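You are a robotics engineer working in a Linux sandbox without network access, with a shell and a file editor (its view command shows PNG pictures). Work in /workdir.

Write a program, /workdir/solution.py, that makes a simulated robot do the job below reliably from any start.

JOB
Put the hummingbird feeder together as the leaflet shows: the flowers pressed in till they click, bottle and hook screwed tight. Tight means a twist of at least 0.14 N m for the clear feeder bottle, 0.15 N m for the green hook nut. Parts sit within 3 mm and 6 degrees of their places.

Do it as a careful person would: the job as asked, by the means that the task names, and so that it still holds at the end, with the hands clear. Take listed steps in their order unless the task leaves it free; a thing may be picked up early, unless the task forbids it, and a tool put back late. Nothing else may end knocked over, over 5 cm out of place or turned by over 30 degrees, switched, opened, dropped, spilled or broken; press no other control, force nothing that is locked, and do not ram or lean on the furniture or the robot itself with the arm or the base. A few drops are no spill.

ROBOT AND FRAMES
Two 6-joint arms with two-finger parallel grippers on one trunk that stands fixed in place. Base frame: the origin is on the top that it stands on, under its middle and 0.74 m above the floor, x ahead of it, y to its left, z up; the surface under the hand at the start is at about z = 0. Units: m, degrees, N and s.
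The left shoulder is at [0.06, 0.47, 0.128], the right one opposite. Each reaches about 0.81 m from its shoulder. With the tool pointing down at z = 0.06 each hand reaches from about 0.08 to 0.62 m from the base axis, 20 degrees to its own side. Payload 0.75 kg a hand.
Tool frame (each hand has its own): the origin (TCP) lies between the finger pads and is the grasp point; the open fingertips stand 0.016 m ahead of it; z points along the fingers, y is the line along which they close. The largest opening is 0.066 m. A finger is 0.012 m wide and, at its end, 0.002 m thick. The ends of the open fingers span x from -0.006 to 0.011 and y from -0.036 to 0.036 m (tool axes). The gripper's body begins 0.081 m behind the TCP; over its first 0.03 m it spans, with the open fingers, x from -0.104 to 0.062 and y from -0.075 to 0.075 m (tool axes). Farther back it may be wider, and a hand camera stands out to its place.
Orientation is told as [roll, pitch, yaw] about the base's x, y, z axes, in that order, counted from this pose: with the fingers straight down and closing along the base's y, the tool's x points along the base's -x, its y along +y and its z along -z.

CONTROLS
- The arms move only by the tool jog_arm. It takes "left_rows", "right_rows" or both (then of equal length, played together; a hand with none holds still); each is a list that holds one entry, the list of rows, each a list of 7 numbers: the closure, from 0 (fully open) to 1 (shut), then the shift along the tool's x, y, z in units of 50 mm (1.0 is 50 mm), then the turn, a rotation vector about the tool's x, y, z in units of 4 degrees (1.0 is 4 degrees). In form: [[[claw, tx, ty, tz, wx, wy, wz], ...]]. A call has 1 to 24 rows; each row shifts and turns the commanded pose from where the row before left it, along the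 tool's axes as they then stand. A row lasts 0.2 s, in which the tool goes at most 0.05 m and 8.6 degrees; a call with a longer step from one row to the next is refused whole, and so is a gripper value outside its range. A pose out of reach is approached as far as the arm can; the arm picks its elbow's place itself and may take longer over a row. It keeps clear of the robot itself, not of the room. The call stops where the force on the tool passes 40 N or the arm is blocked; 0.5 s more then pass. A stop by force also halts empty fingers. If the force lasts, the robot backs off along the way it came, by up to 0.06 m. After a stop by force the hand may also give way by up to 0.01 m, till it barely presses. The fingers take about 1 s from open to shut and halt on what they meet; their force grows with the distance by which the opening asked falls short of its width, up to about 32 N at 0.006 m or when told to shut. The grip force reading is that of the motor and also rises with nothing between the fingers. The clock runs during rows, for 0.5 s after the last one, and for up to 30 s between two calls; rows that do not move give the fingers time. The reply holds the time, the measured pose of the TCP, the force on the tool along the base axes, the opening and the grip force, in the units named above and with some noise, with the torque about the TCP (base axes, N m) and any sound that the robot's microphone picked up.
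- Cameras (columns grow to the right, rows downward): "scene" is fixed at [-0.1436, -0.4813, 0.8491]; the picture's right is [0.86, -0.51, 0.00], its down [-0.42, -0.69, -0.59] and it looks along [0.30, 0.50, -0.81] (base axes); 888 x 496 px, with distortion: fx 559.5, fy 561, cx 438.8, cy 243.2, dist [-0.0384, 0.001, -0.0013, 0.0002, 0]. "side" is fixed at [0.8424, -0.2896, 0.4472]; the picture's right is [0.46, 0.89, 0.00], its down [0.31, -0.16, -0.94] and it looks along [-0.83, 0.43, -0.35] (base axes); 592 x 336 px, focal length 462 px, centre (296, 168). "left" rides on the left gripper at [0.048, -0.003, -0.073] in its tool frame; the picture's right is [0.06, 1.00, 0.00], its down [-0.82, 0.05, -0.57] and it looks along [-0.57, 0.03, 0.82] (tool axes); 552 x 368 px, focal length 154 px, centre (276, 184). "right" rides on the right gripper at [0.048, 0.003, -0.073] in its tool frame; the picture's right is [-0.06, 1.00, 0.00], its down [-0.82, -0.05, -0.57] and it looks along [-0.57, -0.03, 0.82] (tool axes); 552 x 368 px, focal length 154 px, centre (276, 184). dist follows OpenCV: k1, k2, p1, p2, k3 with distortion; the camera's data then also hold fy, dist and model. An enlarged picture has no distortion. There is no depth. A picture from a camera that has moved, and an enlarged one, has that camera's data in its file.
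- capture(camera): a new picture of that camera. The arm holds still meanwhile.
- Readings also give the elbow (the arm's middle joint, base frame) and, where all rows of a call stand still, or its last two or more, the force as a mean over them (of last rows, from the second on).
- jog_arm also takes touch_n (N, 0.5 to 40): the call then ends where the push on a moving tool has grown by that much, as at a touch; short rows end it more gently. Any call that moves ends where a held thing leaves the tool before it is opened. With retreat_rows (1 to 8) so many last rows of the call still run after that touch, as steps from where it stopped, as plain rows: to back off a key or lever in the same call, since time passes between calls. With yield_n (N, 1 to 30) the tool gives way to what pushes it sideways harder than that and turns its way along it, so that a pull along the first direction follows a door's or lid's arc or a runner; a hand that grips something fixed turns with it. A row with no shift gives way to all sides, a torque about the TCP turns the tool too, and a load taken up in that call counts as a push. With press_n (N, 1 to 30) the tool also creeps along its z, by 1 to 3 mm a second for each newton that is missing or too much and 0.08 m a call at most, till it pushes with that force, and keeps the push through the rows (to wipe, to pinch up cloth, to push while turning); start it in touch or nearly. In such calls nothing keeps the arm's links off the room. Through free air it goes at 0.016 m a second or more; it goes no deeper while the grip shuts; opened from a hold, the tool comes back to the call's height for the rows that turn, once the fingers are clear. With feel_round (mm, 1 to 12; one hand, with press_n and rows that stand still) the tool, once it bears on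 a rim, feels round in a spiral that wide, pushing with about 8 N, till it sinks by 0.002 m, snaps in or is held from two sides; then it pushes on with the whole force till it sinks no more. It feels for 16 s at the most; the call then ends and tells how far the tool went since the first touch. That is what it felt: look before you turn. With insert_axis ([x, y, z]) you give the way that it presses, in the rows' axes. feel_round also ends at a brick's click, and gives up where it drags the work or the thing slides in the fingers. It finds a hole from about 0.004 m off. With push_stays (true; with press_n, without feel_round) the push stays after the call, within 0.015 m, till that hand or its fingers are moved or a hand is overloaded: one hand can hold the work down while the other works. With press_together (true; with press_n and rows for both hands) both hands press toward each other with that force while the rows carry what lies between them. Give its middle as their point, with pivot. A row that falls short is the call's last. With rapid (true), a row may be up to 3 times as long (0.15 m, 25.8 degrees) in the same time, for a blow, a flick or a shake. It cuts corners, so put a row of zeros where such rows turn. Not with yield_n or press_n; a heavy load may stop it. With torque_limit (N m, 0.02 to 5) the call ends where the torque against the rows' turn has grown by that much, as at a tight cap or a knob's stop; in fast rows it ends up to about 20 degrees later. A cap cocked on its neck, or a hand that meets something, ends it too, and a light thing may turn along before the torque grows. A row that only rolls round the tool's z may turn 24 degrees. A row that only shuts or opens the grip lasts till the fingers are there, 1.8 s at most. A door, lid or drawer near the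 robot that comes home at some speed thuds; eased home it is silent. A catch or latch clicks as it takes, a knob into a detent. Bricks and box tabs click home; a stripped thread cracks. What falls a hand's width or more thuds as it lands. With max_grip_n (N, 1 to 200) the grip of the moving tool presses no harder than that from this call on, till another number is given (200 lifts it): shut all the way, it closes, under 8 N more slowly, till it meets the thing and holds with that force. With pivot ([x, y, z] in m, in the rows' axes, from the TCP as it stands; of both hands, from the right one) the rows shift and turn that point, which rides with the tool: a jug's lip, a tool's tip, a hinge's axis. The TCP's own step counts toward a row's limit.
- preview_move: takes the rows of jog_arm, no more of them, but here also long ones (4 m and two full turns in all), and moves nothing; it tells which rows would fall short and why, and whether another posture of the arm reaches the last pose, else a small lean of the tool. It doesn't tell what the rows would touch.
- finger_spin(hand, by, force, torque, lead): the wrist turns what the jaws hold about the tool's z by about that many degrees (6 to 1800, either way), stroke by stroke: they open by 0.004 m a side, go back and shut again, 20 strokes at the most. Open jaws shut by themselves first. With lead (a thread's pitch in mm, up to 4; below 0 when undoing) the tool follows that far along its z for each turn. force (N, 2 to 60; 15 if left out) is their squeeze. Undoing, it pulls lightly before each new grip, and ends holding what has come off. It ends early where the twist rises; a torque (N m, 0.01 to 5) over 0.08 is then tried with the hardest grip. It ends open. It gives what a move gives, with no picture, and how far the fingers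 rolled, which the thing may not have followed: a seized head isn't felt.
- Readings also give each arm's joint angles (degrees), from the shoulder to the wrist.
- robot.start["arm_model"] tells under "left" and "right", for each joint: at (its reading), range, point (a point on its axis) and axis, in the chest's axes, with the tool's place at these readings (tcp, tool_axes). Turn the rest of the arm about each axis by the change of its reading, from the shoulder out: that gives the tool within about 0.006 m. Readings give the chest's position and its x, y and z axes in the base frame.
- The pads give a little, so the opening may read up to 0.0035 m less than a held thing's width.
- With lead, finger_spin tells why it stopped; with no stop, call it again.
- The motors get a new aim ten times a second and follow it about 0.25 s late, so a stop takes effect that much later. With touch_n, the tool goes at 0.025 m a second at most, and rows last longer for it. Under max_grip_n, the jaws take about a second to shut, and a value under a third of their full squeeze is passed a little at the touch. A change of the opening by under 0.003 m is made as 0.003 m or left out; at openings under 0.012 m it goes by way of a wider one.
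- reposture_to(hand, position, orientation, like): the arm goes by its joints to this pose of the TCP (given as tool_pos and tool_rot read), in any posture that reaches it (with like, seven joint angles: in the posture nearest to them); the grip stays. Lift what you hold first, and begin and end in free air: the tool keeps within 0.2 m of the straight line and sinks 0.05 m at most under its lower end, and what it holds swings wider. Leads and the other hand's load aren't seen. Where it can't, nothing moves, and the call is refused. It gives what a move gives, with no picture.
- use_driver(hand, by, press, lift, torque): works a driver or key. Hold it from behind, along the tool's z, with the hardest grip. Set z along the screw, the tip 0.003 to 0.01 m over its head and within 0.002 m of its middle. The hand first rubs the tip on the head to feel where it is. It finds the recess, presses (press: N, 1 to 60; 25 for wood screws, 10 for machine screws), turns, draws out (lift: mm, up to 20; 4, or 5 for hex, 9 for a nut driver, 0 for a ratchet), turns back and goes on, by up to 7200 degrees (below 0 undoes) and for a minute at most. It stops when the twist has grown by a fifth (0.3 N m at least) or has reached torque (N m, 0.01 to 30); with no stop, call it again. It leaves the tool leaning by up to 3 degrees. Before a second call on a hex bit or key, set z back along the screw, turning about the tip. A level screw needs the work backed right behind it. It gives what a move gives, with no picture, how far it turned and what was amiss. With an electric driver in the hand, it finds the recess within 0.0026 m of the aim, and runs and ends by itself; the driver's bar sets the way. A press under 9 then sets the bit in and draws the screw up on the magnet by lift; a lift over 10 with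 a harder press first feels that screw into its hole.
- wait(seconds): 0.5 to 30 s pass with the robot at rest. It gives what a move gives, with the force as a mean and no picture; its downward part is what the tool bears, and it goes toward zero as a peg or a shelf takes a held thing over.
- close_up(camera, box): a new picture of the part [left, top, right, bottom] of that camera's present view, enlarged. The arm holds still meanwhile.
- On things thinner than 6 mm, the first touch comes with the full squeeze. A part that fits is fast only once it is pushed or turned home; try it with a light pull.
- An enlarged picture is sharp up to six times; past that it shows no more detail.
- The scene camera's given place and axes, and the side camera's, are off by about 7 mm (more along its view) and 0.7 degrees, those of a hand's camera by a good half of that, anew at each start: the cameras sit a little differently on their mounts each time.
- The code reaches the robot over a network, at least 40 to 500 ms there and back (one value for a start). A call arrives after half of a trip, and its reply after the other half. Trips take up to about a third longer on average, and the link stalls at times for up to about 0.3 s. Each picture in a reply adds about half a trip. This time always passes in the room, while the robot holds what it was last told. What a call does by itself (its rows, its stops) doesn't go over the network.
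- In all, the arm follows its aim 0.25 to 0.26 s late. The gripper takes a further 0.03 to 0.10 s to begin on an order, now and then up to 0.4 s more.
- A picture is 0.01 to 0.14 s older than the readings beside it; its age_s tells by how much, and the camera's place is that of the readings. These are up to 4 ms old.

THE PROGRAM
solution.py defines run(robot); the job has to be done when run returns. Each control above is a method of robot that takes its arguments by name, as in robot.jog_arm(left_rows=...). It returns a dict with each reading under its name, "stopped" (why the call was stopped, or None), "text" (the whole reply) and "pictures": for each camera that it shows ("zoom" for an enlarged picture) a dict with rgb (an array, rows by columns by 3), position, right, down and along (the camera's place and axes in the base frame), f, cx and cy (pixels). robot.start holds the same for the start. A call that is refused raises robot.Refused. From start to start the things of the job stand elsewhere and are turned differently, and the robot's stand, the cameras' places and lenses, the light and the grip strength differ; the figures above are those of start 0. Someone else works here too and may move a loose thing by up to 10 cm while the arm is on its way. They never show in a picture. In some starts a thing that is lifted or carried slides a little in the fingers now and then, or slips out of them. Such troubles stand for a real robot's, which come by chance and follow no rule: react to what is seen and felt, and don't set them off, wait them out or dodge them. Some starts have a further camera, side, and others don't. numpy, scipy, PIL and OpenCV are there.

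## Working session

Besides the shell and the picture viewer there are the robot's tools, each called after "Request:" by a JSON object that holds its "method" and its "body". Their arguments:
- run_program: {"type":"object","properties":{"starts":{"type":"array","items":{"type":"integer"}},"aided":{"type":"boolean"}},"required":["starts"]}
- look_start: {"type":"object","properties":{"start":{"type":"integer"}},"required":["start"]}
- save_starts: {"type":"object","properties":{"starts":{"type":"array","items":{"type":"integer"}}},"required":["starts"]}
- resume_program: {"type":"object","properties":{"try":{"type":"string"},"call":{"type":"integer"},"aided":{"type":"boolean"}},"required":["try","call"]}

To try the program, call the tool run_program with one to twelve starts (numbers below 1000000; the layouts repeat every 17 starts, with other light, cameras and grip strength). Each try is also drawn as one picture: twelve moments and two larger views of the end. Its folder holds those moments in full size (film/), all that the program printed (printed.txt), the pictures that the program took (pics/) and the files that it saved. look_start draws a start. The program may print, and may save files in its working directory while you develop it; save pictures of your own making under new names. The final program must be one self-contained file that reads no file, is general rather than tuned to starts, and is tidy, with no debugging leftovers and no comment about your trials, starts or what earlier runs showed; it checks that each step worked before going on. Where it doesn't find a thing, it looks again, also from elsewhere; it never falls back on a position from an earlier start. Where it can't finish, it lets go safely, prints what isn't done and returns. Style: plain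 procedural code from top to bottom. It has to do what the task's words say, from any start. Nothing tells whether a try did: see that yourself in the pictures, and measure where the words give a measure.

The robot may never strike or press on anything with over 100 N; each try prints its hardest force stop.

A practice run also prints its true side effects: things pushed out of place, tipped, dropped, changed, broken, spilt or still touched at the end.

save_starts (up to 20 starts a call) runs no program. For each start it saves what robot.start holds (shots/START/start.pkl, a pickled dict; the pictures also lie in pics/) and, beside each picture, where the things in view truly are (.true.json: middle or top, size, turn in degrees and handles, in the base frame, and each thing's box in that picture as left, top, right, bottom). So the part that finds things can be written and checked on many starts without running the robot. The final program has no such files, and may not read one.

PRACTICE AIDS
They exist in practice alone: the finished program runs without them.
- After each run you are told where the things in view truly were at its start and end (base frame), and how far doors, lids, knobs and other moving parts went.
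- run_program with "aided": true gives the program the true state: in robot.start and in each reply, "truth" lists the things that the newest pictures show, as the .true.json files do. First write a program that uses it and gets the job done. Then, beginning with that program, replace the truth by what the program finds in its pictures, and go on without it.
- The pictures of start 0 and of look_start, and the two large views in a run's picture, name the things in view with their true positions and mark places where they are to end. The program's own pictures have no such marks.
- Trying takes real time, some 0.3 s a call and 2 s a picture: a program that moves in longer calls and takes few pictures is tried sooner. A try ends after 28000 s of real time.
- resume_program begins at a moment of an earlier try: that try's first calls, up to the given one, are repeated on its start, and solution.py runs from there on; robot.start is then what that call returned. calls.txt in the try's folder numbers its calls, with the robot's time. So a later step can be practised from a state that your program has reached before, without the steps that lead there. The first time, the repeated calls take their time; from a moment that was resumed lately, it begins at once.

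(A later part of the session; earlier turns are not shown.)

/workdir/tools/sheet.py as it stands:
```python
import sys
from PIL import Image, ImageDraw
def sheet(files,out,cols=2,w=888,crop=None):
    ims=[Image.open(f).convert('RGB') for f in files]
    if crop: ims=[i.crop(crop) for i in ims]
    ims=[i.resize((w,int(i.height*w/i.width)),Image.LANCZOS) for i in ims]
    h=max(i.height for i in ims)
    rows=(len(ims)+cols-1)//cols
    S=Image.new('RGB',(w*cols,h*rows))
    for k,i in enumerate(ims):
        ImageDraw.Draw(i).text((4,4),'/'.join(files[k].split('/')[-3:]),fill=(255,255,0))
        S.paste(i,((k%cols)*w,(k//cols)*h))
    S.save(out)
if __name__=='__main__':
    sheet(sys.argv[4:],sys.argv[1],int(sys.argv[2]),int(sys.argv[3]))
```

```bash
cd /workdir; grep -c LEANT runs/051_start*/log.txt; grep -B3 -E '!! TROUBLE' runs/051_start*/log.txt | grep -E 'CALL|TROUBLE|TRUTH' | cut -c9-300
```

```text
runs/051_start158/log.txt:0
runs/051_start171/log.txt:0
runs/051_start175/log.txt:0
_start158/log.txt-[378 523s]    TRUTH red feeder roof [226. 235.  17.] yaw -97.0 tilt 0
_start158/log.txt-[378 523s]   CALL jog_arm {} stopped: stopped in row 7 (left hand): the held thing left the tool; the commanded pose is now the measured one F [0.8, 0.0, -2.2] M [-0.03, -0.1, -0.01] w 0.0 | stopped in row 7 (left hand): the held thing left the tool; the commanded pose is n
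_start158/log.txt:[378 523s] !! TROUBLE in take the left arm was stopped on its way
_start158/log.txt:[378 523s] !! TROUBLE in put_roof the left arm was stopped on its way
_start158/log.txt-[415 566s]    TRUTH red feeder roof [173. 183.  17.] yaw -107.0 tilt 0
_start158/log.txt-[415 566s]   CALL jog_arm {} stopped: stopped in row 8 (left hand): the held thing left the tool; the commanded pose is now the measured one F [-0.5, 2.4, -0.7] M [-0.06, 0.0, 0.01] w 0.0 | heard: thud / stopped in row 8 (left hand): the held thing left the tool; the comman
_start158/log.txt:[415 566s] !! TROUBLE in put_roof the left arm was stopped on its way
_start171/log.txt:[337 476s] !! TROUBLE in take the roof is no longer where it stood
_start171/log.txt:[337 476s] !! TROUBLE in put_roof the roof is no longer where it stood
_start175/log.txt-[163 220s]    TRUTH yellow feeder flower [ 164. -128.    8.] yaw -107.0 tilt 39
_start175/log.txt-[163 220s]   CALL jog_arm {} stopped: stopped in row 13 (right hand): the held thing left the tool; the commanded pose is now the measured one F [-0.2, -2.1, -0.8] M [0.04, -0.04, 0.03] w 0.0 | stopped in row 13 (right hand): the held thing left the tool; the commanded pose
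_start175/log.txt:[163 220s] !! TROUBLE in carry_over the right arm was stopped on its way
_start175/log.txt:[163 220s] !! TROUBLE in put_flower the right arm was stopped on its way
```

Request:
{"method": "run_program", "body": {"starts": [224,225,226,227,228,229,230,236,237,238,239,240], "aided": false}}

```text
start 224: the program ran to its end; ended at 1018 s after 585 calls; force stops 0; side effects: none; picture: runs/052_start224/film.png
truly, at the start (base frame, m): red feeder dish middle [0.161, 0.043, 0.02], turned -57.0 degrees; green perch ring middle [0.073, 0.274, 0.006], turned -90.0 degrees; red feeder roof middle [0.266, 0.251, 0.017], turned -89.0 degrees; yellow feeder flower middle [0.008, -0.168, 0.019], turned -84.0 degrees; yellow feeder flower middle [0.014, -0.228, 0.019], turned -84.0 degrees; yellow feeder flower middle [0.068, -0.162, 0.019], turned -84.0 degrees; yellow feeder flower middle [0.074, -0.222, 0.019], turned -84.0 degrees; clear feeder bottle middle [0.051, -0.293, 0.086], turned -84.0 degrees; green hook nut middle [0.196, -0.111, 0.026], turned -83.0 degrees; leaflet middle [0.471, 0.346, 0.133], turned -86.0 degrees; drying board middle [0.045, -0.229, 0.009], turned -84.0 degrees
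truly, at the end (base frame, m): red feeder dish middle [0.15, 0.014, 0.02], turned -53.0 degrees; green perch ring middle [0.15, 0.015, 0.012], turned -53.0 degrees; red feeder roof middle [0.149, 0.015, 0.159], turned -110.0 degrees; yellow feeder flower middle [0.111, 0.019, 0.036], turned -81.0 degrees; yellow feeder flower middle [0.156, 0.053, 0.036], turned -17.0 degrees; yellow feeder flower middle [0.144, -0.025, 0.036], turned -94.0 degrees; yellow feeder flower middle [0.188, 0.008, 0.036], turned -96.0 degrees; clear feeder bottle middle [0.15, 0.014, 0.108], turned -115.0 degrees; green hook nut middle [0.15, 0.014, 0.202], turned 105.0 degrees; leaflet middle [0.471, 0.346, 0.133], turned -86.0 degrees; drying board middle [0.045, -0.23, 0.009], turned -85.0 degrees
The feeder is put together.

start 225: the program ran to its end; ended at 943 s after 515 calls; force stops 0; side effects: none; picture: runs/052_start225/film.png
truly, at the start (base frame, m): red feeder dish middle [0.154, 0.058, 0.02], turned -67.0 degrees; green perch ring middle [0.066, 0.266, 0.006], turned -82.0 degrees; red feeder roof middle [0.25, 0.218, 0.017], turned -97.0 degrees; yellow feeder flower middle [0.017, -0.204, 0.019], turned -65.0 degrees; yellow feeder flower middle [0.042, -0.258, 0.019], turned -65.0 degrees; yellow feeder flower middle [0.071, -0.178, 0.019], turned -65.0 degrees; yellow feeder flower middle [0.097, -0.232, 0.019], turned -65.0 degrees; clear feeder bottle middle [0.099, -0.308, 0.086], turned -65.0 degrees; green hook nut middle [0.074, -0.107, 0.026], turned -109.0 degrees; leaflet middle [0.48, 0.265, 0.133], turned -84.0 degrees; drying board middle [0.071, -0.249, 0.009], turned -65.0 degrees
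truly, at the end (base frame, m): red feeder dish middle [0.139, 0.006, 0.02], turned -68.0 degrees; green perch ring middle [0.139, 0.006, 0.012], turned 23.0 degrees; red feeder roof middle [0.139, 0.006, 0.159], turned -94.0 degrees; yellow feeder flower middle [0.175, -0.01, 0.036], turned -95.0 degrees; yellow feeder flower middle [0.124, -0.031, 0.036], turned -79.0 degrees; yellow feeder flower middle [0.154, 0.041, 0.036], turned -79.0 degrees; yellow feeder flower middle [0.102, 0.02, 0.036], turned -170.0 degrees; clear feeder bottle middle [0.139, 0.006, 0.108], turned -42.0 degrees; green hook nut middle [0.139, 0.005, 0.202], turned 45.0 degrees; leaflet middle [0.48, 0.265, 0.133], turned -84.0 degrees; drying board middle [0.072, -0.251, 0.009], turned -65.0 degrees
The feeder is put together.

start 226: the program ran to its end; ended at 744 s after 489 calls; force stops 0; side effects: none; picture: runs/052_start226/film.png
truly, at the start (base frame, m): red feeder dish middle [0.154, 0.009, 0.02], turned -93.0 degrees; green perch ring middle [0.023, 0.268, 0.006], turned -70.0 degrees; red feeder roof middle [0.224, 0.245, 0.017], turned -94.0 degrees; yellow feeder flower middle [0.074, -0.207, 0.019], turned -87.0 degrees; yellow feeder flower middle [0.077, -0.267, 0.019], turned -87.0 degrees; yellow feeder flower middle [0.134, -0.204, 0.019], turned -87.0 degrees; yellow feeder flower middle [0.137, -0.264, 0.019], turned -87.0 degrees; clear feeder bottle middle [0.111, -0.334, 0.086], turned -87.0 degrees; green hook nut middle [0.287, -0.027, 0.026], turned -115.0 degrees; leaflet middle [0.44, 0.179, 0.133], turned -95.0 degrees; drying board middle [0.107, -0.27, 0.009], turned -87.0 degrees
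truly, at the end (base frame, m): red feeder dish middle [0.151, 0.007, 0.02], turned -94.0 degrees; green perch ring middle [0.151, 0.007, 0.012], turned -93.0 degrees; red feeder roof middle [0.151, 0.006, 0.159], turned -125.0 degrees; yellow feeder flower middle [0.177, -0.024, 0.036], turned -106.0 degrees; yellow feeder flower middle [0.18, 0.031, 0.036], turned -93.0 degrees; yellow feeder flower middle [0.122, -0.02, 0.036], turned -77.0 degrees; yellow feeder flower middle [0.126, 0.035, 0.036], turned -76.0 degrees; clear feeder bottle middle [0.151, 0.007, 0.108], turned -119.0 degrees; green hook nut middle [0.151, 0.007, 0.202], turned -109.0 degrees; leaflet middle [0.44, 0.179, 0.133], turned -95.0 degrees; drying board middle [0.107, -0.27, 0.009], turned -87.0 degrees
The feeder is put together.

start 227: the program ran to its end; ended at 735 s after 499 calls; force stops 0; side effects: none; picture: runs/052_start227/film.png
truly, at the start (base frame, m): red feeder dish middle [0.148, 0.104, 0.02], turned 94.0 degrees; green perch ring middle [0.206, -0.135, 0.006], turned 110.0 degrees; red feeder roof middle [0.024, -0.123, 0.017], turned 90.0 degrees; yellow feeder flower middle [0.195, 0.227, 0.019], turned 64.0 degrees; yellow feeder flower middle [0.221, 0.281, 0.019], turned 64.0 degrees; yellow feeder flower middle [0.141, 0.254, 0.019], turned 64.0 degrees; yellow feeder flower middle [0.168, 0.308, 0.019], turned 64.0 degrees; clear feeder bottle middle [0.225, 0.356, 0.086], turned 64.0 degrees; green hook nut middle [0.066, 0.219, 0.026], turned 77.0 degrees; drying board middle [0.196, 0.298, 0.009], turned 64.0 degrees
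truly, at the end (base frame, m): red feeder dish middle [0.149, 0.113, 0.02], turned 91.0 degrees; green perch ring middle [0.149, 0.113, 0.012], turned -89.0 degrees; red feeder roof middle [0.149, 0.114, 0.159], turned 71.0 degrees; yellow feeder flower middle [0.176, 0.142, 0.036], turned 48.0 degrees; yellow feeder flower middle [0.121, 0.141, 0.036], turned 28.0 degrees; yellow feeder flower middle [0.177, 0.087, 0.036], turned 57.0 degrees; yellow feeder flower middle [0.122, 0.086, 0.036], turned 43.0 degrees; clear feeder bottle middle [0.149, 0.113, 0.108], turned 34.0 degrees; green hook nut middle [0.149, 0.113, 0.202], turned 69.0 degrees; drying board middle [0.197, 0.298, 0.009], turned 64.0 degrees
The feeder is put together.

start 228: the program ran to its end; ended at 842 s after 540 calls; force stops 0; side effects: none; picture: runs/052_start228/film.png
truly, at the start (base frame, m): red feeder dish middle [0.145, 0.016, 0.02], turned -103.0 degrees; green perch ring middle [0.039, 0.25, 0.006], turned -67.0 degrees; red feeder roof middle [0.225, 0.282, 0.017], turned -91.0 degrees; yellow feeder flower middle [0.016, -0.136, 0.019], turned -83.0 degrees; yellow feeder flower middle [0.023, -0.196, 0.019], turned -83.0 degrees; yellow feeder flower middle [0.075, -0.129, 0.019], turned -83.0 degrees; yellow feeder flower middle [0.083, -0.188, 0.019], turned -83.0 degrees; clear feeder bottle middle [0.061, -0.261, 0.086], turned -83.0 degrees; green hook nut middle [0.207, -0.096, 0.026], turned -121.0 degrees; leaflet middle [0.429, 0.174, 0.133], turned -98.0 degrees; drying board middle [0.053, -0.196, 0.009], turned -83.0 degrees
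truly, at the end (base frame, m): red feeder dish middle [0.152, 0.009, 0.02], turned -107.0 degrees; green perch ring middle [0.152, 0.009, 0.012], turned -18.0 degrees; red feeder roof middle [0.151, 0.01, 0.159], turned -109.0 degrees; yellow feeder flower middle [0.117, -0.01, 0.036], turned -105.0 degrees; yellow feeder flower middle [0.133, 0.043, 0.036], turned -89.0 degrees; yellow feeder flower middle [0.17, -0.026, 0.036], turned -104.0 degrees; yellow feeder flower middle [0.186, 0.027, 0.036], turned -121.0 degrees; clear feeder bottle middle [0.152, 0.009, 0.108], turned -67.0 degrees; green hook nut middle [0.152, 0.009, 0.202], turned 52.0 degrees; leaflet middle [0.429, 0.174, 0.133], turned -98.0 degrees; drying board middle [0.052, -0.197, 0.009], turned -83.0 degrees
The feeder is put together.

start 229: the program ran to its end; ended at 824 s after 544 calls; force stops 0; side effects: none; picture: runs/052_start229/film.png
truly, at the start (base frame, m): red feeder dish middle [0.152, 0.039, 0.02], turned -108.0 degrees; green perch ring middle [0.05, 0.264, 0.006], turned -74.0 degrees; red feeder roof middle [0.235, 0.242, 0.017], turned -95.0 degrees; yellow feeder flower middle [0.007, -0.142, 0.019], turned -64.0 degrees; yellow feeder flower middle [0.033, -0.196, 0.019], turned -64.0 degrees; yellow feeder flower middle [0.061, -0.116, 0.019], turned -64.0 degrees; yellow feeder flower middle [0.087, -0.17, 0.019], turned -64.0 degrees; clear feeder bottle middle [0.09, -0.245, 0.086], turned -64.0 degrees; green hook nut middle [0.27, -0.08, 0.026], turned -110.0 degrees; leaflet middle [0.433, 0.296, 0.133], turned -91.0 degrees; drying board middle [0.062, -0.187, 0.009], turned -64.0 degrees
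truly, at the end (base frame, m): red feeder dish middle [0.136, 0.019, 0.02], turned -105.0 degrees; green perch ring middle [0.136, 0.02, 0.012], turned -14.0 degrees; red feeder roof middle [0.136, 0.02, 0.159], turned -108.0 degrees; yellow feeder flower middle [0.169, 0.038, 0.036], turned -91.0 degrees; yellow feeder flower middle [0.116, 0.052, 0.036], turned -42.0 degrees; yellow feeder flower middle [0.156, -0.015, 0.036], turned -57.0 degrees; yellow feeder flower middle [0.102, -0.001, 0.036], turned -118.0 degrees; clear feeder bottle middle [0.136, 0.019, 0.108], turned -57.0 degrees; green hook nut middle [0.136, 0.02, 0.202], turned -98.0 degrees; leaflet middle [0.433, 0.296, 0.133], turned -91.0 degrees; drying board middle [0.062, -0.188, 0.009], turned -64.0 degrees
The feeder is put together.

start 230: the program ran to its end; ended at 750 s after 495 calls; force stops 0; side effects: none; picture: runs/052_start230/film.png
truly, at the start (base frame, m): red feeder dish middle [0.142, 0.041, 0.02], turned -97.0 degrees; green perch ring middle [0.027, 0.248, 0.006], turned -72.0 degrees; red feeder roof middle [0.241, 0.213, 0.017], turned -104.0 degrees; yellow feeder flower middle [0.02, -0.097, 0.019], turned -94.0 degrees; yellow feeder flower middle [0.015, -0.157, 0.019], turned -94.0 degrees; yellow feeder flower middle [0.08, -0.101, 0.019], turned -94.0 degrees; yellow feeder flower middle [0.075, -0.161, 0.019], turned -94.0 degrees; clear feeder bottle middle [0.04, -0.228, 0.086], turned -94.0 degrees; green hook nut middle [0.22, -0.141, 0.026], turned -67.0 degrees; leaflet middle [0.492, 0.186, 0.133], turned -92.0 degrees; drying board middle [0.045, -0.163, 0.009], turned -94.0 degrees
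truly, at the end (base frame, m): red feeder dish middle [0.14, 0.022, 0.02], turned -101.0 degrees; green perch ring middle [0.141, 0.023, 0.012], turned -13.0 degrees; red feeder roof middle [0.141, 0.022, 0.159], turned -142.0 degrees; yellow feeder flower middle [0.118, 0.053, 0.036], turned -113.0 degrees; yellow feeder flower middle [0.172, 0.043, 0.036], turned -158.0 degrees; yellow feeder flower middle [0.162, -0.011, 0.036], turned -128.0 degrees; yellow feeder flower middle [0.108, -0.001, 0.036], turned -98.0 degrees; clear feeder bottle middle [0.14, 0.022, 0.108], turned -117.0 degrees; green hook nut middle [0.14, 0.022, 0.202], turned 83.0 degrees; leaflet middle [0.492, 0.186, 0.133], turned -92.0 degrees; drying board middle [0.045, -0.164, 0.009], turned -94.0 degrees
The feeder is put together.

start 236: the program ran to its end; ended at 940 s after 522 calls; force stops 0; side effects: none; picture: runs/052_start236/film.png
truly, at the start (base frame, m): red feeder dish middle [0.142, 0.049, 0.02], turned -101.0 degrees; green perch ring middle [0.032, 0.241, 0.006], turned -72.0 degrees; red feeder roof middle [0.234, 0.206, 0.017], turned -95.0 degrees; yellow feeder flower middle [0.05, -0.174, 0.019], turned -83.0 degrees; yellow feeder flower middle [0.057, -0.234, 0.019], turned -83.0 degrees; yellow feeder flower middle [0.109, -0.167, 0.019], turned -83.0 degrees; yellow feeder flower middle [0.116, -0.227, 0.019], turned -83.0 degrees; clear feeder bottle middle [0.094, -0.299, 0.086], turned -83.0 degrees; green hook nut middle [0.247, -0.156, 0.026], turned -109.0 degrees; leaflet middle [0.466, 0.207, 0.133], turned -86.0 degrees; drying board middle [0.087, -0.235, 0.009], turned -83.0 degrees
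truly, at the end (base frame, m): red feeder dish middle [0.15, 0.023, 0.02], turned -119.0 degrees; green perch ring middle [0.15, 0.023, 0.012], turned -28.0 degrees; red feeder roof middle [0.15, 0.023, 0.159], turned -109.0 degrees; yellow feeder flower middle [0.139, 0.059, 0.036], turned -102.0 degrees; yellow feeder flower middle [0.112, 0.012, 0.036], turned -160.0 degrees; yellow feeder flower middle [0.188, 0.032, 0.036], turned -103.0 degrees; yellow feeder flower middle [0.161, -0.016, 0.036], turned -101.0 degrees; clear feeder bottle middle [0.15, 0.023, 0.108], turned -103.0 degrees; green hook nut middle [0.15, 0.022, 0.202], turned 51.0 degrees; leaflet middle [0.466, 0.207, 0.133], turned -86.0 degrees; drying board middle [0.086, -0.236, 0.009], turned -83.0 degrees
The feeder is put together.

start 237: the program ran to its end; ended at 798 s after 495 calls; force stops 0; side effects: none; picture: runs/052_start237/film.png
truly, at the start (base frame, m): red feeder dish middle [0.175, 0.052, 0.02], turned -72.0 degrees; green perch ring middle [0.041, 0.277, 0.006], turned -65.0 degrees; red feeder roof middle [0.239, 0.239, 0.017], turned -103.0 degrees; yellow feeder flower middle [0.021, -0.122, 0.019], turned -87.0 degrees; yellow feeder flower middle [0.024, -0.182, 0.019], turned -87.0 degrees; yellow feeder flower middle [0.081, -0.119, 0.019], turned -87.0 degrees; yellow feeder flower middle [0.084, -0.179, 0.019], turned -87.0 degrees; clear feeder bottle middle [0.057, -0.25, 0.086], turned -87.0 degrees; green hook nut middle [0.201, -0.174, 0.026], turned -122.0 degrees; leaflet middle [0.435, 0.145, 0.133], turned -92.0 degrees; drying board middle [0.054, -0.185, 0.009], turned -87.0 degrees
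truly, at the end (base frame, m): red feeder dish middle [0.185, 0.009, 0.02], turned -78.0 degrees; green perch ring middle [0.186, 0.01, 0.012], turned -79.0 degrees; red feeder roof middle [0.186, 0.009, 0.159], turned -143.0 degrees; yellow feeder flower middle [0.153, 0.03, 0.036], turned -107.0 degrees; yellow feeder flower middle [0.206, 0.042, 0.036], turned 122.0 degrees; yellow feeder flower middle [0.218, -0.013, 0.036], turned -75.0 degrees; yellow feeder flower middle [0.164, -0.024, 0.036], turned -106.0 degrees; clear feeder bottle middle [0.185, 0.009, 0.108], turned -138.0 degrees; green hook nut middle [0.185, 0.009, 0.202], turned 27.0 degrees; leaflet middle [0.435, 0.145, 0.133], turned -92.0 degrees; drying board middle [0.053, -0.186, 0.009], turned -87.0 degrees
The feeder is put together.

start 238: the program ran to its end; ended at 784 s after 541 calls; force stops 0; side effects: none; picture: runs/052_start238/film.png
truly, at the start (base frame, m): red feeder dish middle [0.17, 0.014, 0.02], turned -99.0 degrees; green perch ring middle [0.043, 0.22, 0.006], turned -77.0 degrees; red feeder roof middle [0.229, 0.209, 0.017], turned -92.0 degrees; yellow feeder flower middle [0.016, -0.122, 0.019], turned -85.0 degrees; yellow feeder flower middle [0.021, -0.182, 0.019], turned -85.0 degrees; yellow feeder flower middle [0.075, -0.117, 0.019], turned -85.0 degrees; yellow feeder flower middle [0.08, -0.177, 0.019], turned -85.0 degrees; clear feeder bottle middle [0.057, -0.248, 0.086], turned -85.0 degrees; green hook nut middle [0.15, -0.093, 0.026], turned -113.0 degrees; leaflet middle [0.449, 0.256, 0.133], turned -80.0 degrees; drying board middle [0.051, -0.183, 0.009], turned -85.0 degrees
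truly, at the end (base frame, m): red feeder dish middle [0.165, 0.012, 0.02], turned -103.0 degrees; green perch ring middle [0.165, 0.013, 0.012], turned -103.0 degrees; red feeder roof middle [0.165, 0.011, 0.159], turned -106.0 degrees; yellow feeder flower middle [0.198, 0.032, 0.036], turned -70.0 degrees; yellow feeder flower middle [0.186, -0.022, 0.036], turned -85.0 degrees; yellow feeder flower middle [0.144, 0.044, 0.036], turned -101.0 degrees; yellow feeder flower middle [0.132, -0.01, 0.036], turned -85.0 degrees; clear feeder bottle middle [0.165, 0.012, 0.108], turned -102.0 degrees; green hook nut middle [0.165, 0.012, 0.202], turned 27.0 degrees; leaflet middle [0.449, 0.256, 0.133], turned -80.0 degrees; drying board middle [0.051, -0.185, 0.009], turned -84.0 degrees
The feeder is put together.

start 239: the program ran to its end; ended at 875 s after 498 calls; force stops 0; side effects: none; picture: runs/052_start239/film.png
truly, at the start (base frame, m): red feeder dish middle [0.168, -0.068, 0.02], turned -108.0 degrees; green perch ring middle [0.031, 0.204, 0.006], turned -67.0 degrees; red feeder roof middle [0.226, 0.152, 0.017], turned -92.0 degrees; yellow feeder flower middle [0.075, -0.194, 0.019], turned -93.0 degrees; yellow feeder flower middle [0.072, -0.254, 0.019], turned -93.0 degrees; yellow feeder flower middle [0.135, -0.197, 0.019], turned -93.0 degrees; yellow feeder flower middle [0.132, -0.257, 0.019], turned -93.0 degrees; clear feeder bottle middle [0.098, -0.324, 0.086], turned -93.0 degrees; green hook nut middle [0.271, -0.211, 0.026], turned -69.0 degrees; leaflet middle [0.413, 0.161, 0.133], turned -86.0 degrees; drying board middle [0.102, -0.259, 0.009], turned -93.0 degrees
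truly, at the end (base frame, m): red feeder dish middle [0.164, -0.071, 0.02], turned -118.0 degrees; green perch ring middle [0.165, -0.071, 0.012], turned 153.0 degrees; red feeder roof middle [0.165, -0.072, 0.159], turned -93.0 degrees; yellow feeder flower middle [0.127, -0.083, 0.036], turned -116.0 degrees; yellow feeder flower middle [0.175, -0.109, 0.036], turned -114.0 degrees; yellow feeder flower middle [0.152, -0.034, 0.036], turned -145.0 degrees; yellow feeder flower middle [0.202, -0.061, 0.036], turned -99.0 degrees; clear feeder bottle middle [0.164, -0.071, 0.108], turned -101.0 degrees; green hook nut middle [0.164, -0.071, 0.202], turned -3.0 degrees; leaflet middle [0.413, 0.161, 0.133], turned -86.0 degrees; drying board middle [0.102, -0.259, 0.009], turned -94.0 degrees
Trouble: the ring is no longer where it stood.
The feeder is put together.

start 240: the program ran to its end; ended at 793 s after 503 calls; force stops 0; side effects: none; picture: runs/052_start240/film.png
truly, at the start (base frame, m): red feeder dish middle [0.147, 0.049, 0.02], turned -66.0 degrees; green perch ring middle [0.046, 0.259, 0.006], turned -74.0 degrees; red feeder roof middle [0.239, 0.283, 0.017], turned -106.0 degrees; yellow feeder flower middle [0.005, -0.187, 0.019], turned -89.0 degrees; yellow feeder flower middle [0.005, -0.247, 0.019], turned -89.0 degrees; yellow feeder flower middle [0.065, -0.186, 0.019], turned -89.0 degrees; yellow feeder flower middle [0.065, -0.246, 0.019], turned -89.0 degrees; clear feeder bottle middle [0.036, -0.316, 0.086], turned -89.0 degrees; green hook nut middle [0.133, -0.066, 0.026], turned -118.0 degrees; leaflet middle [0.455, 0.188, 0.133], turned -85.0 degrees; drying board middle [0.035, -0.251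, 0.009], turned -89.0 degrees
truly, at the end (base frame, m): red feeder dish middle [0.134, 0.019, 0.02], turned -83.0 degrees; green perch ring middle [0.134, 0.02, 0.012], turned -83.0 degrees; red feeder roof middle [0.134, 0.019, 0.159], turned -140.0 degrees; yellow feeder flower middle [0.157, 0.049, 0.036], turned -126.0 degrees; yellow feeder flower middle [0.103, 0.042, 0.036], turned -155.0 degrees; yellow feeder flower middle [0.11, -0.013, 0.036], turned -140.0 degrees; yellow feeder flower middle [0.165, -0.006, 0.036], turned -110.0 degrees; clear feeder bottle middle [0.134, 0.019, 0.108], turned -145.0 degrees; green hook nut middle [0.134, 0.018, 0.202], turned 44.0 degrees; leaflet middle [0.455, 0.188, 0.133], turned -85.0 degrees; drying board middle [0.036, -0.252, 0.009], turned -89.0 degrees
The feeder is put together.
```

```bash
cd /workdir && cmp solution.py runs/052_start224/solution.py && cmp solution.py backup/solution_051.py && echo "solution.py = the build that ran"
grep -n -E 'open\(|pickle|truth|debug|TODO|^import|^from' solution.py; awk 'length>120' solution.py | wc -l
python3 - <<'E'
import glob,sys
sys.path.insert(0,'/workdir/tools')
from sheet import sheet
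sheet([sorted(glob.glob(d+'/film/*.png'))[-1] for d in sorted(glob.glob('/workdir/runs/052_start*'))],'/workdir/pics/end.png',4,480)
sheet(sorted(glob.glob('/workdir/runs/052_start239/pics/*.png'))[8:28],'/workdir/pics/a.png',5,380)
E
```

```text
solution.py = the build that ran
11:import cv2
12:import numpy as np
13:from scipy.spatial.transform import Rotation
0
```

View /workdir/pics/end.png

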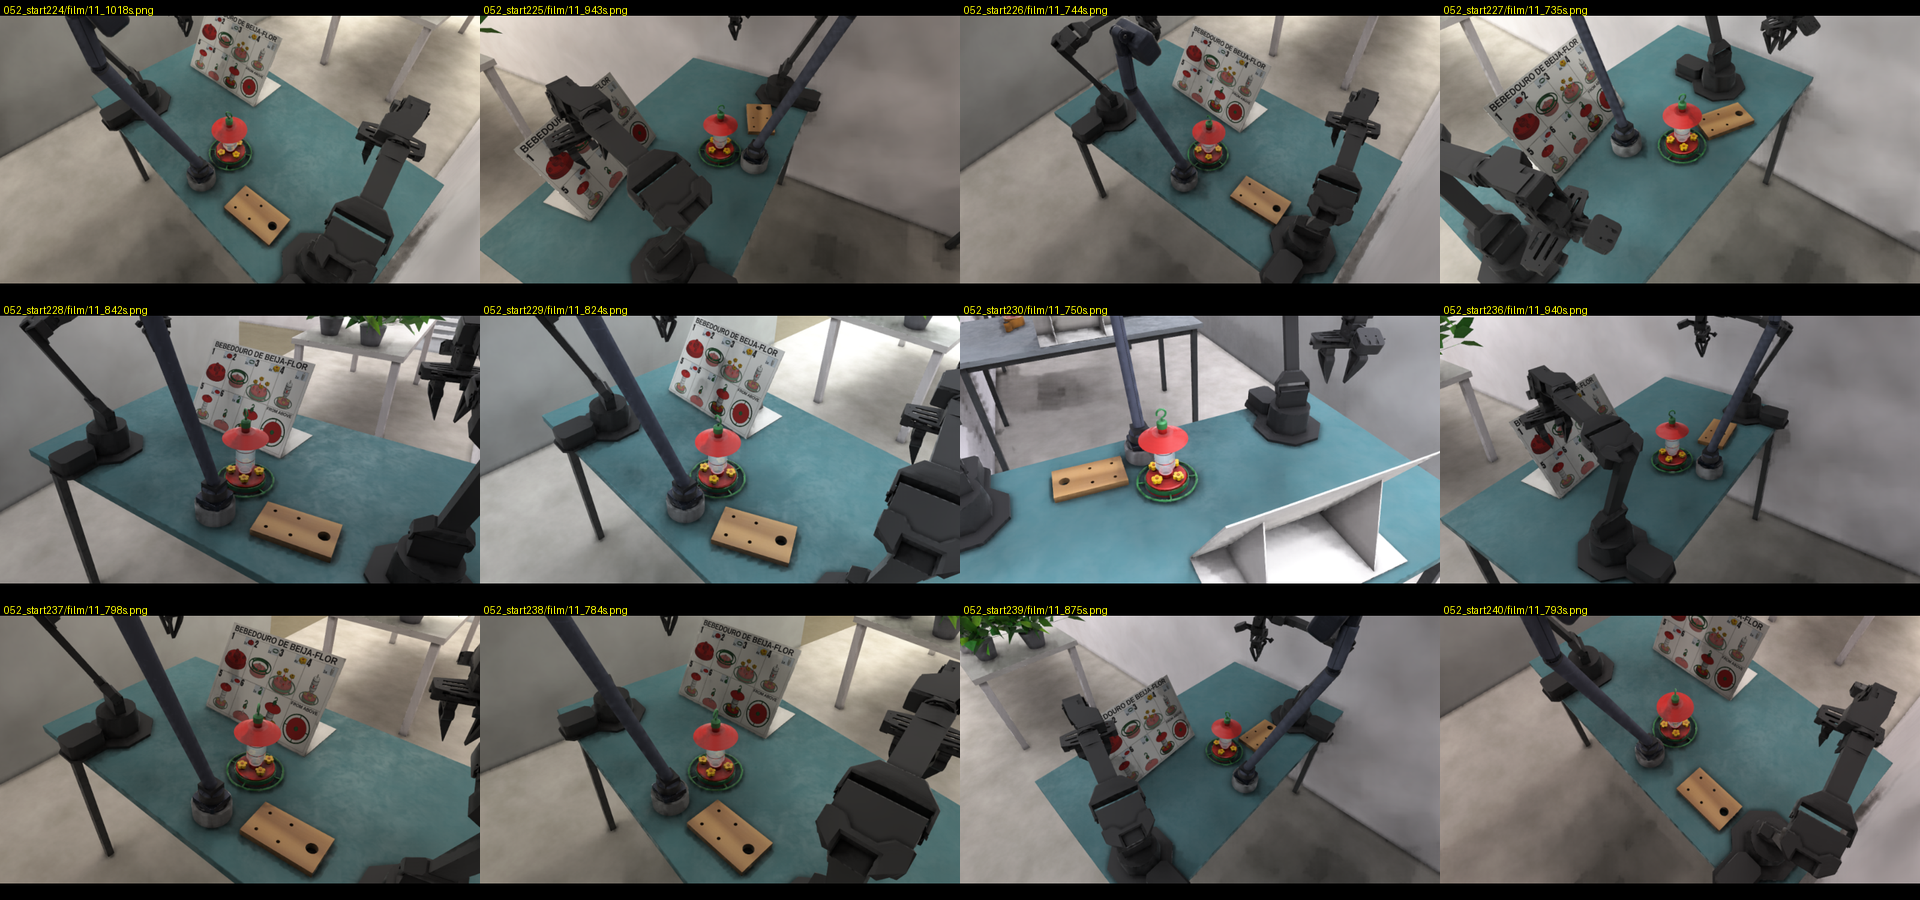

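View /workdir/pics/a.png

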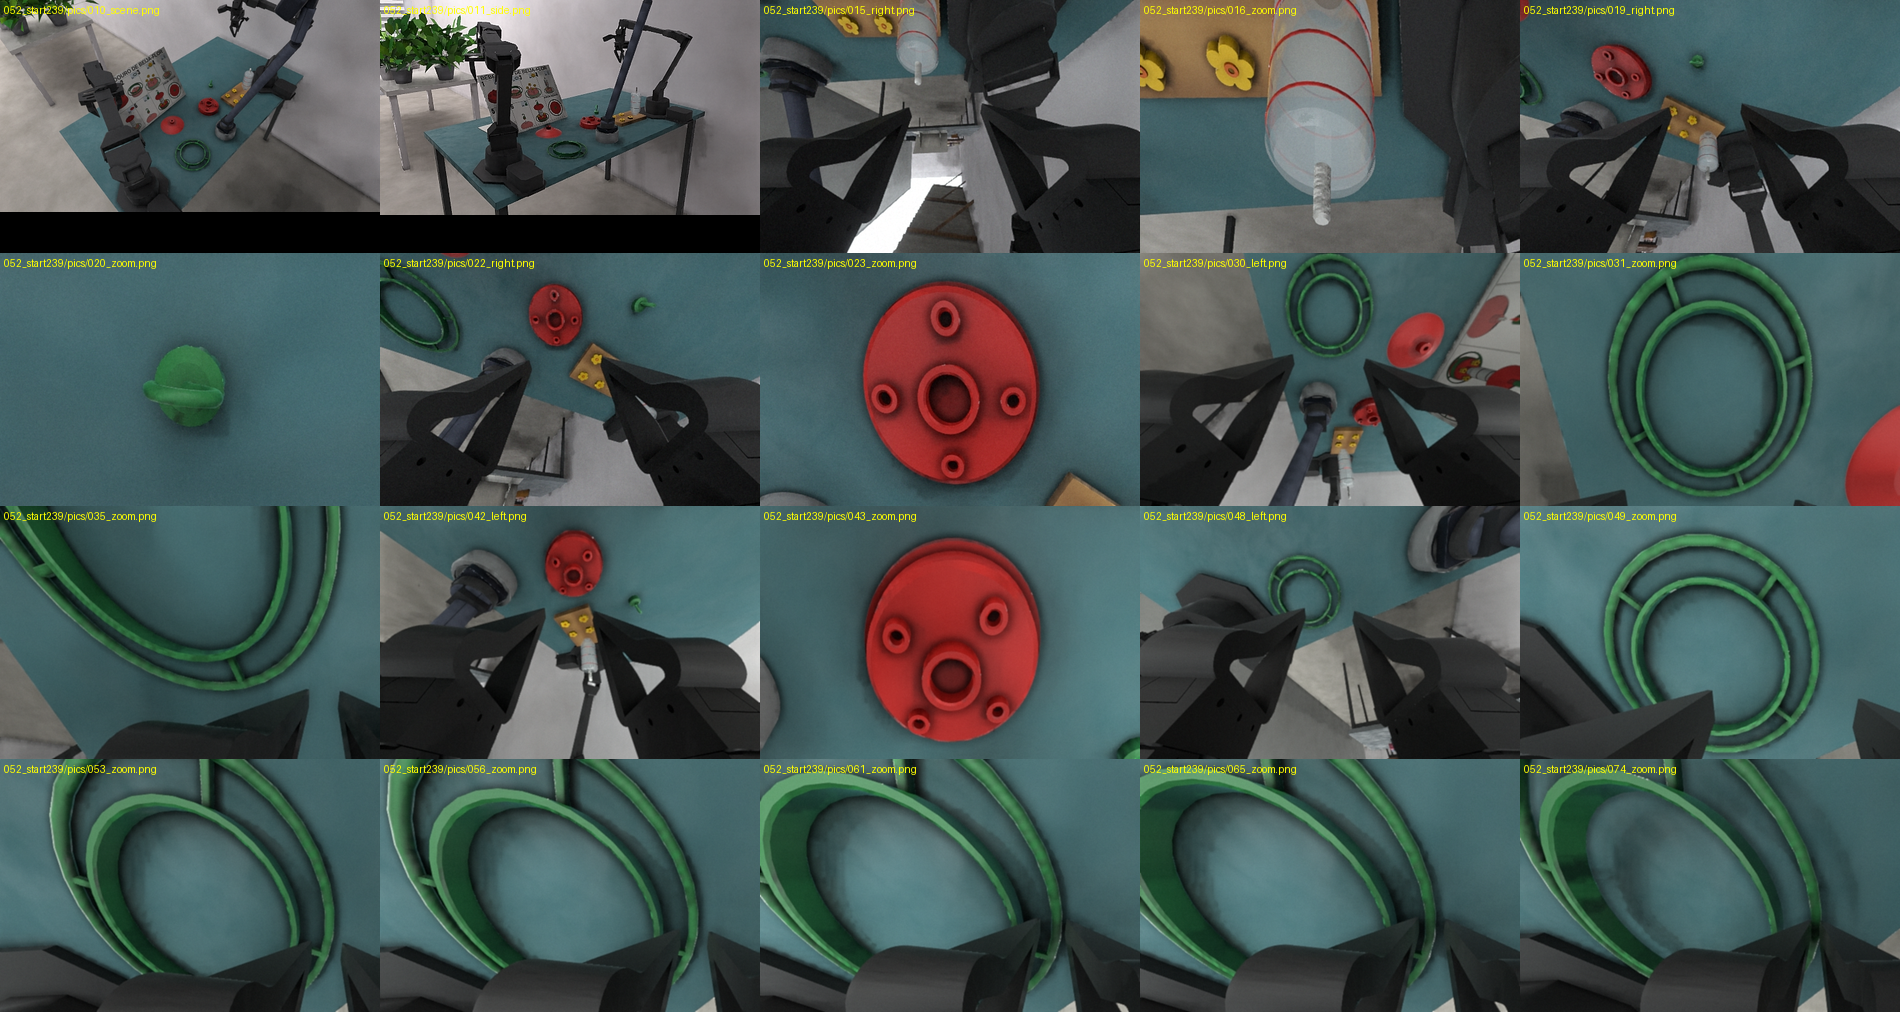

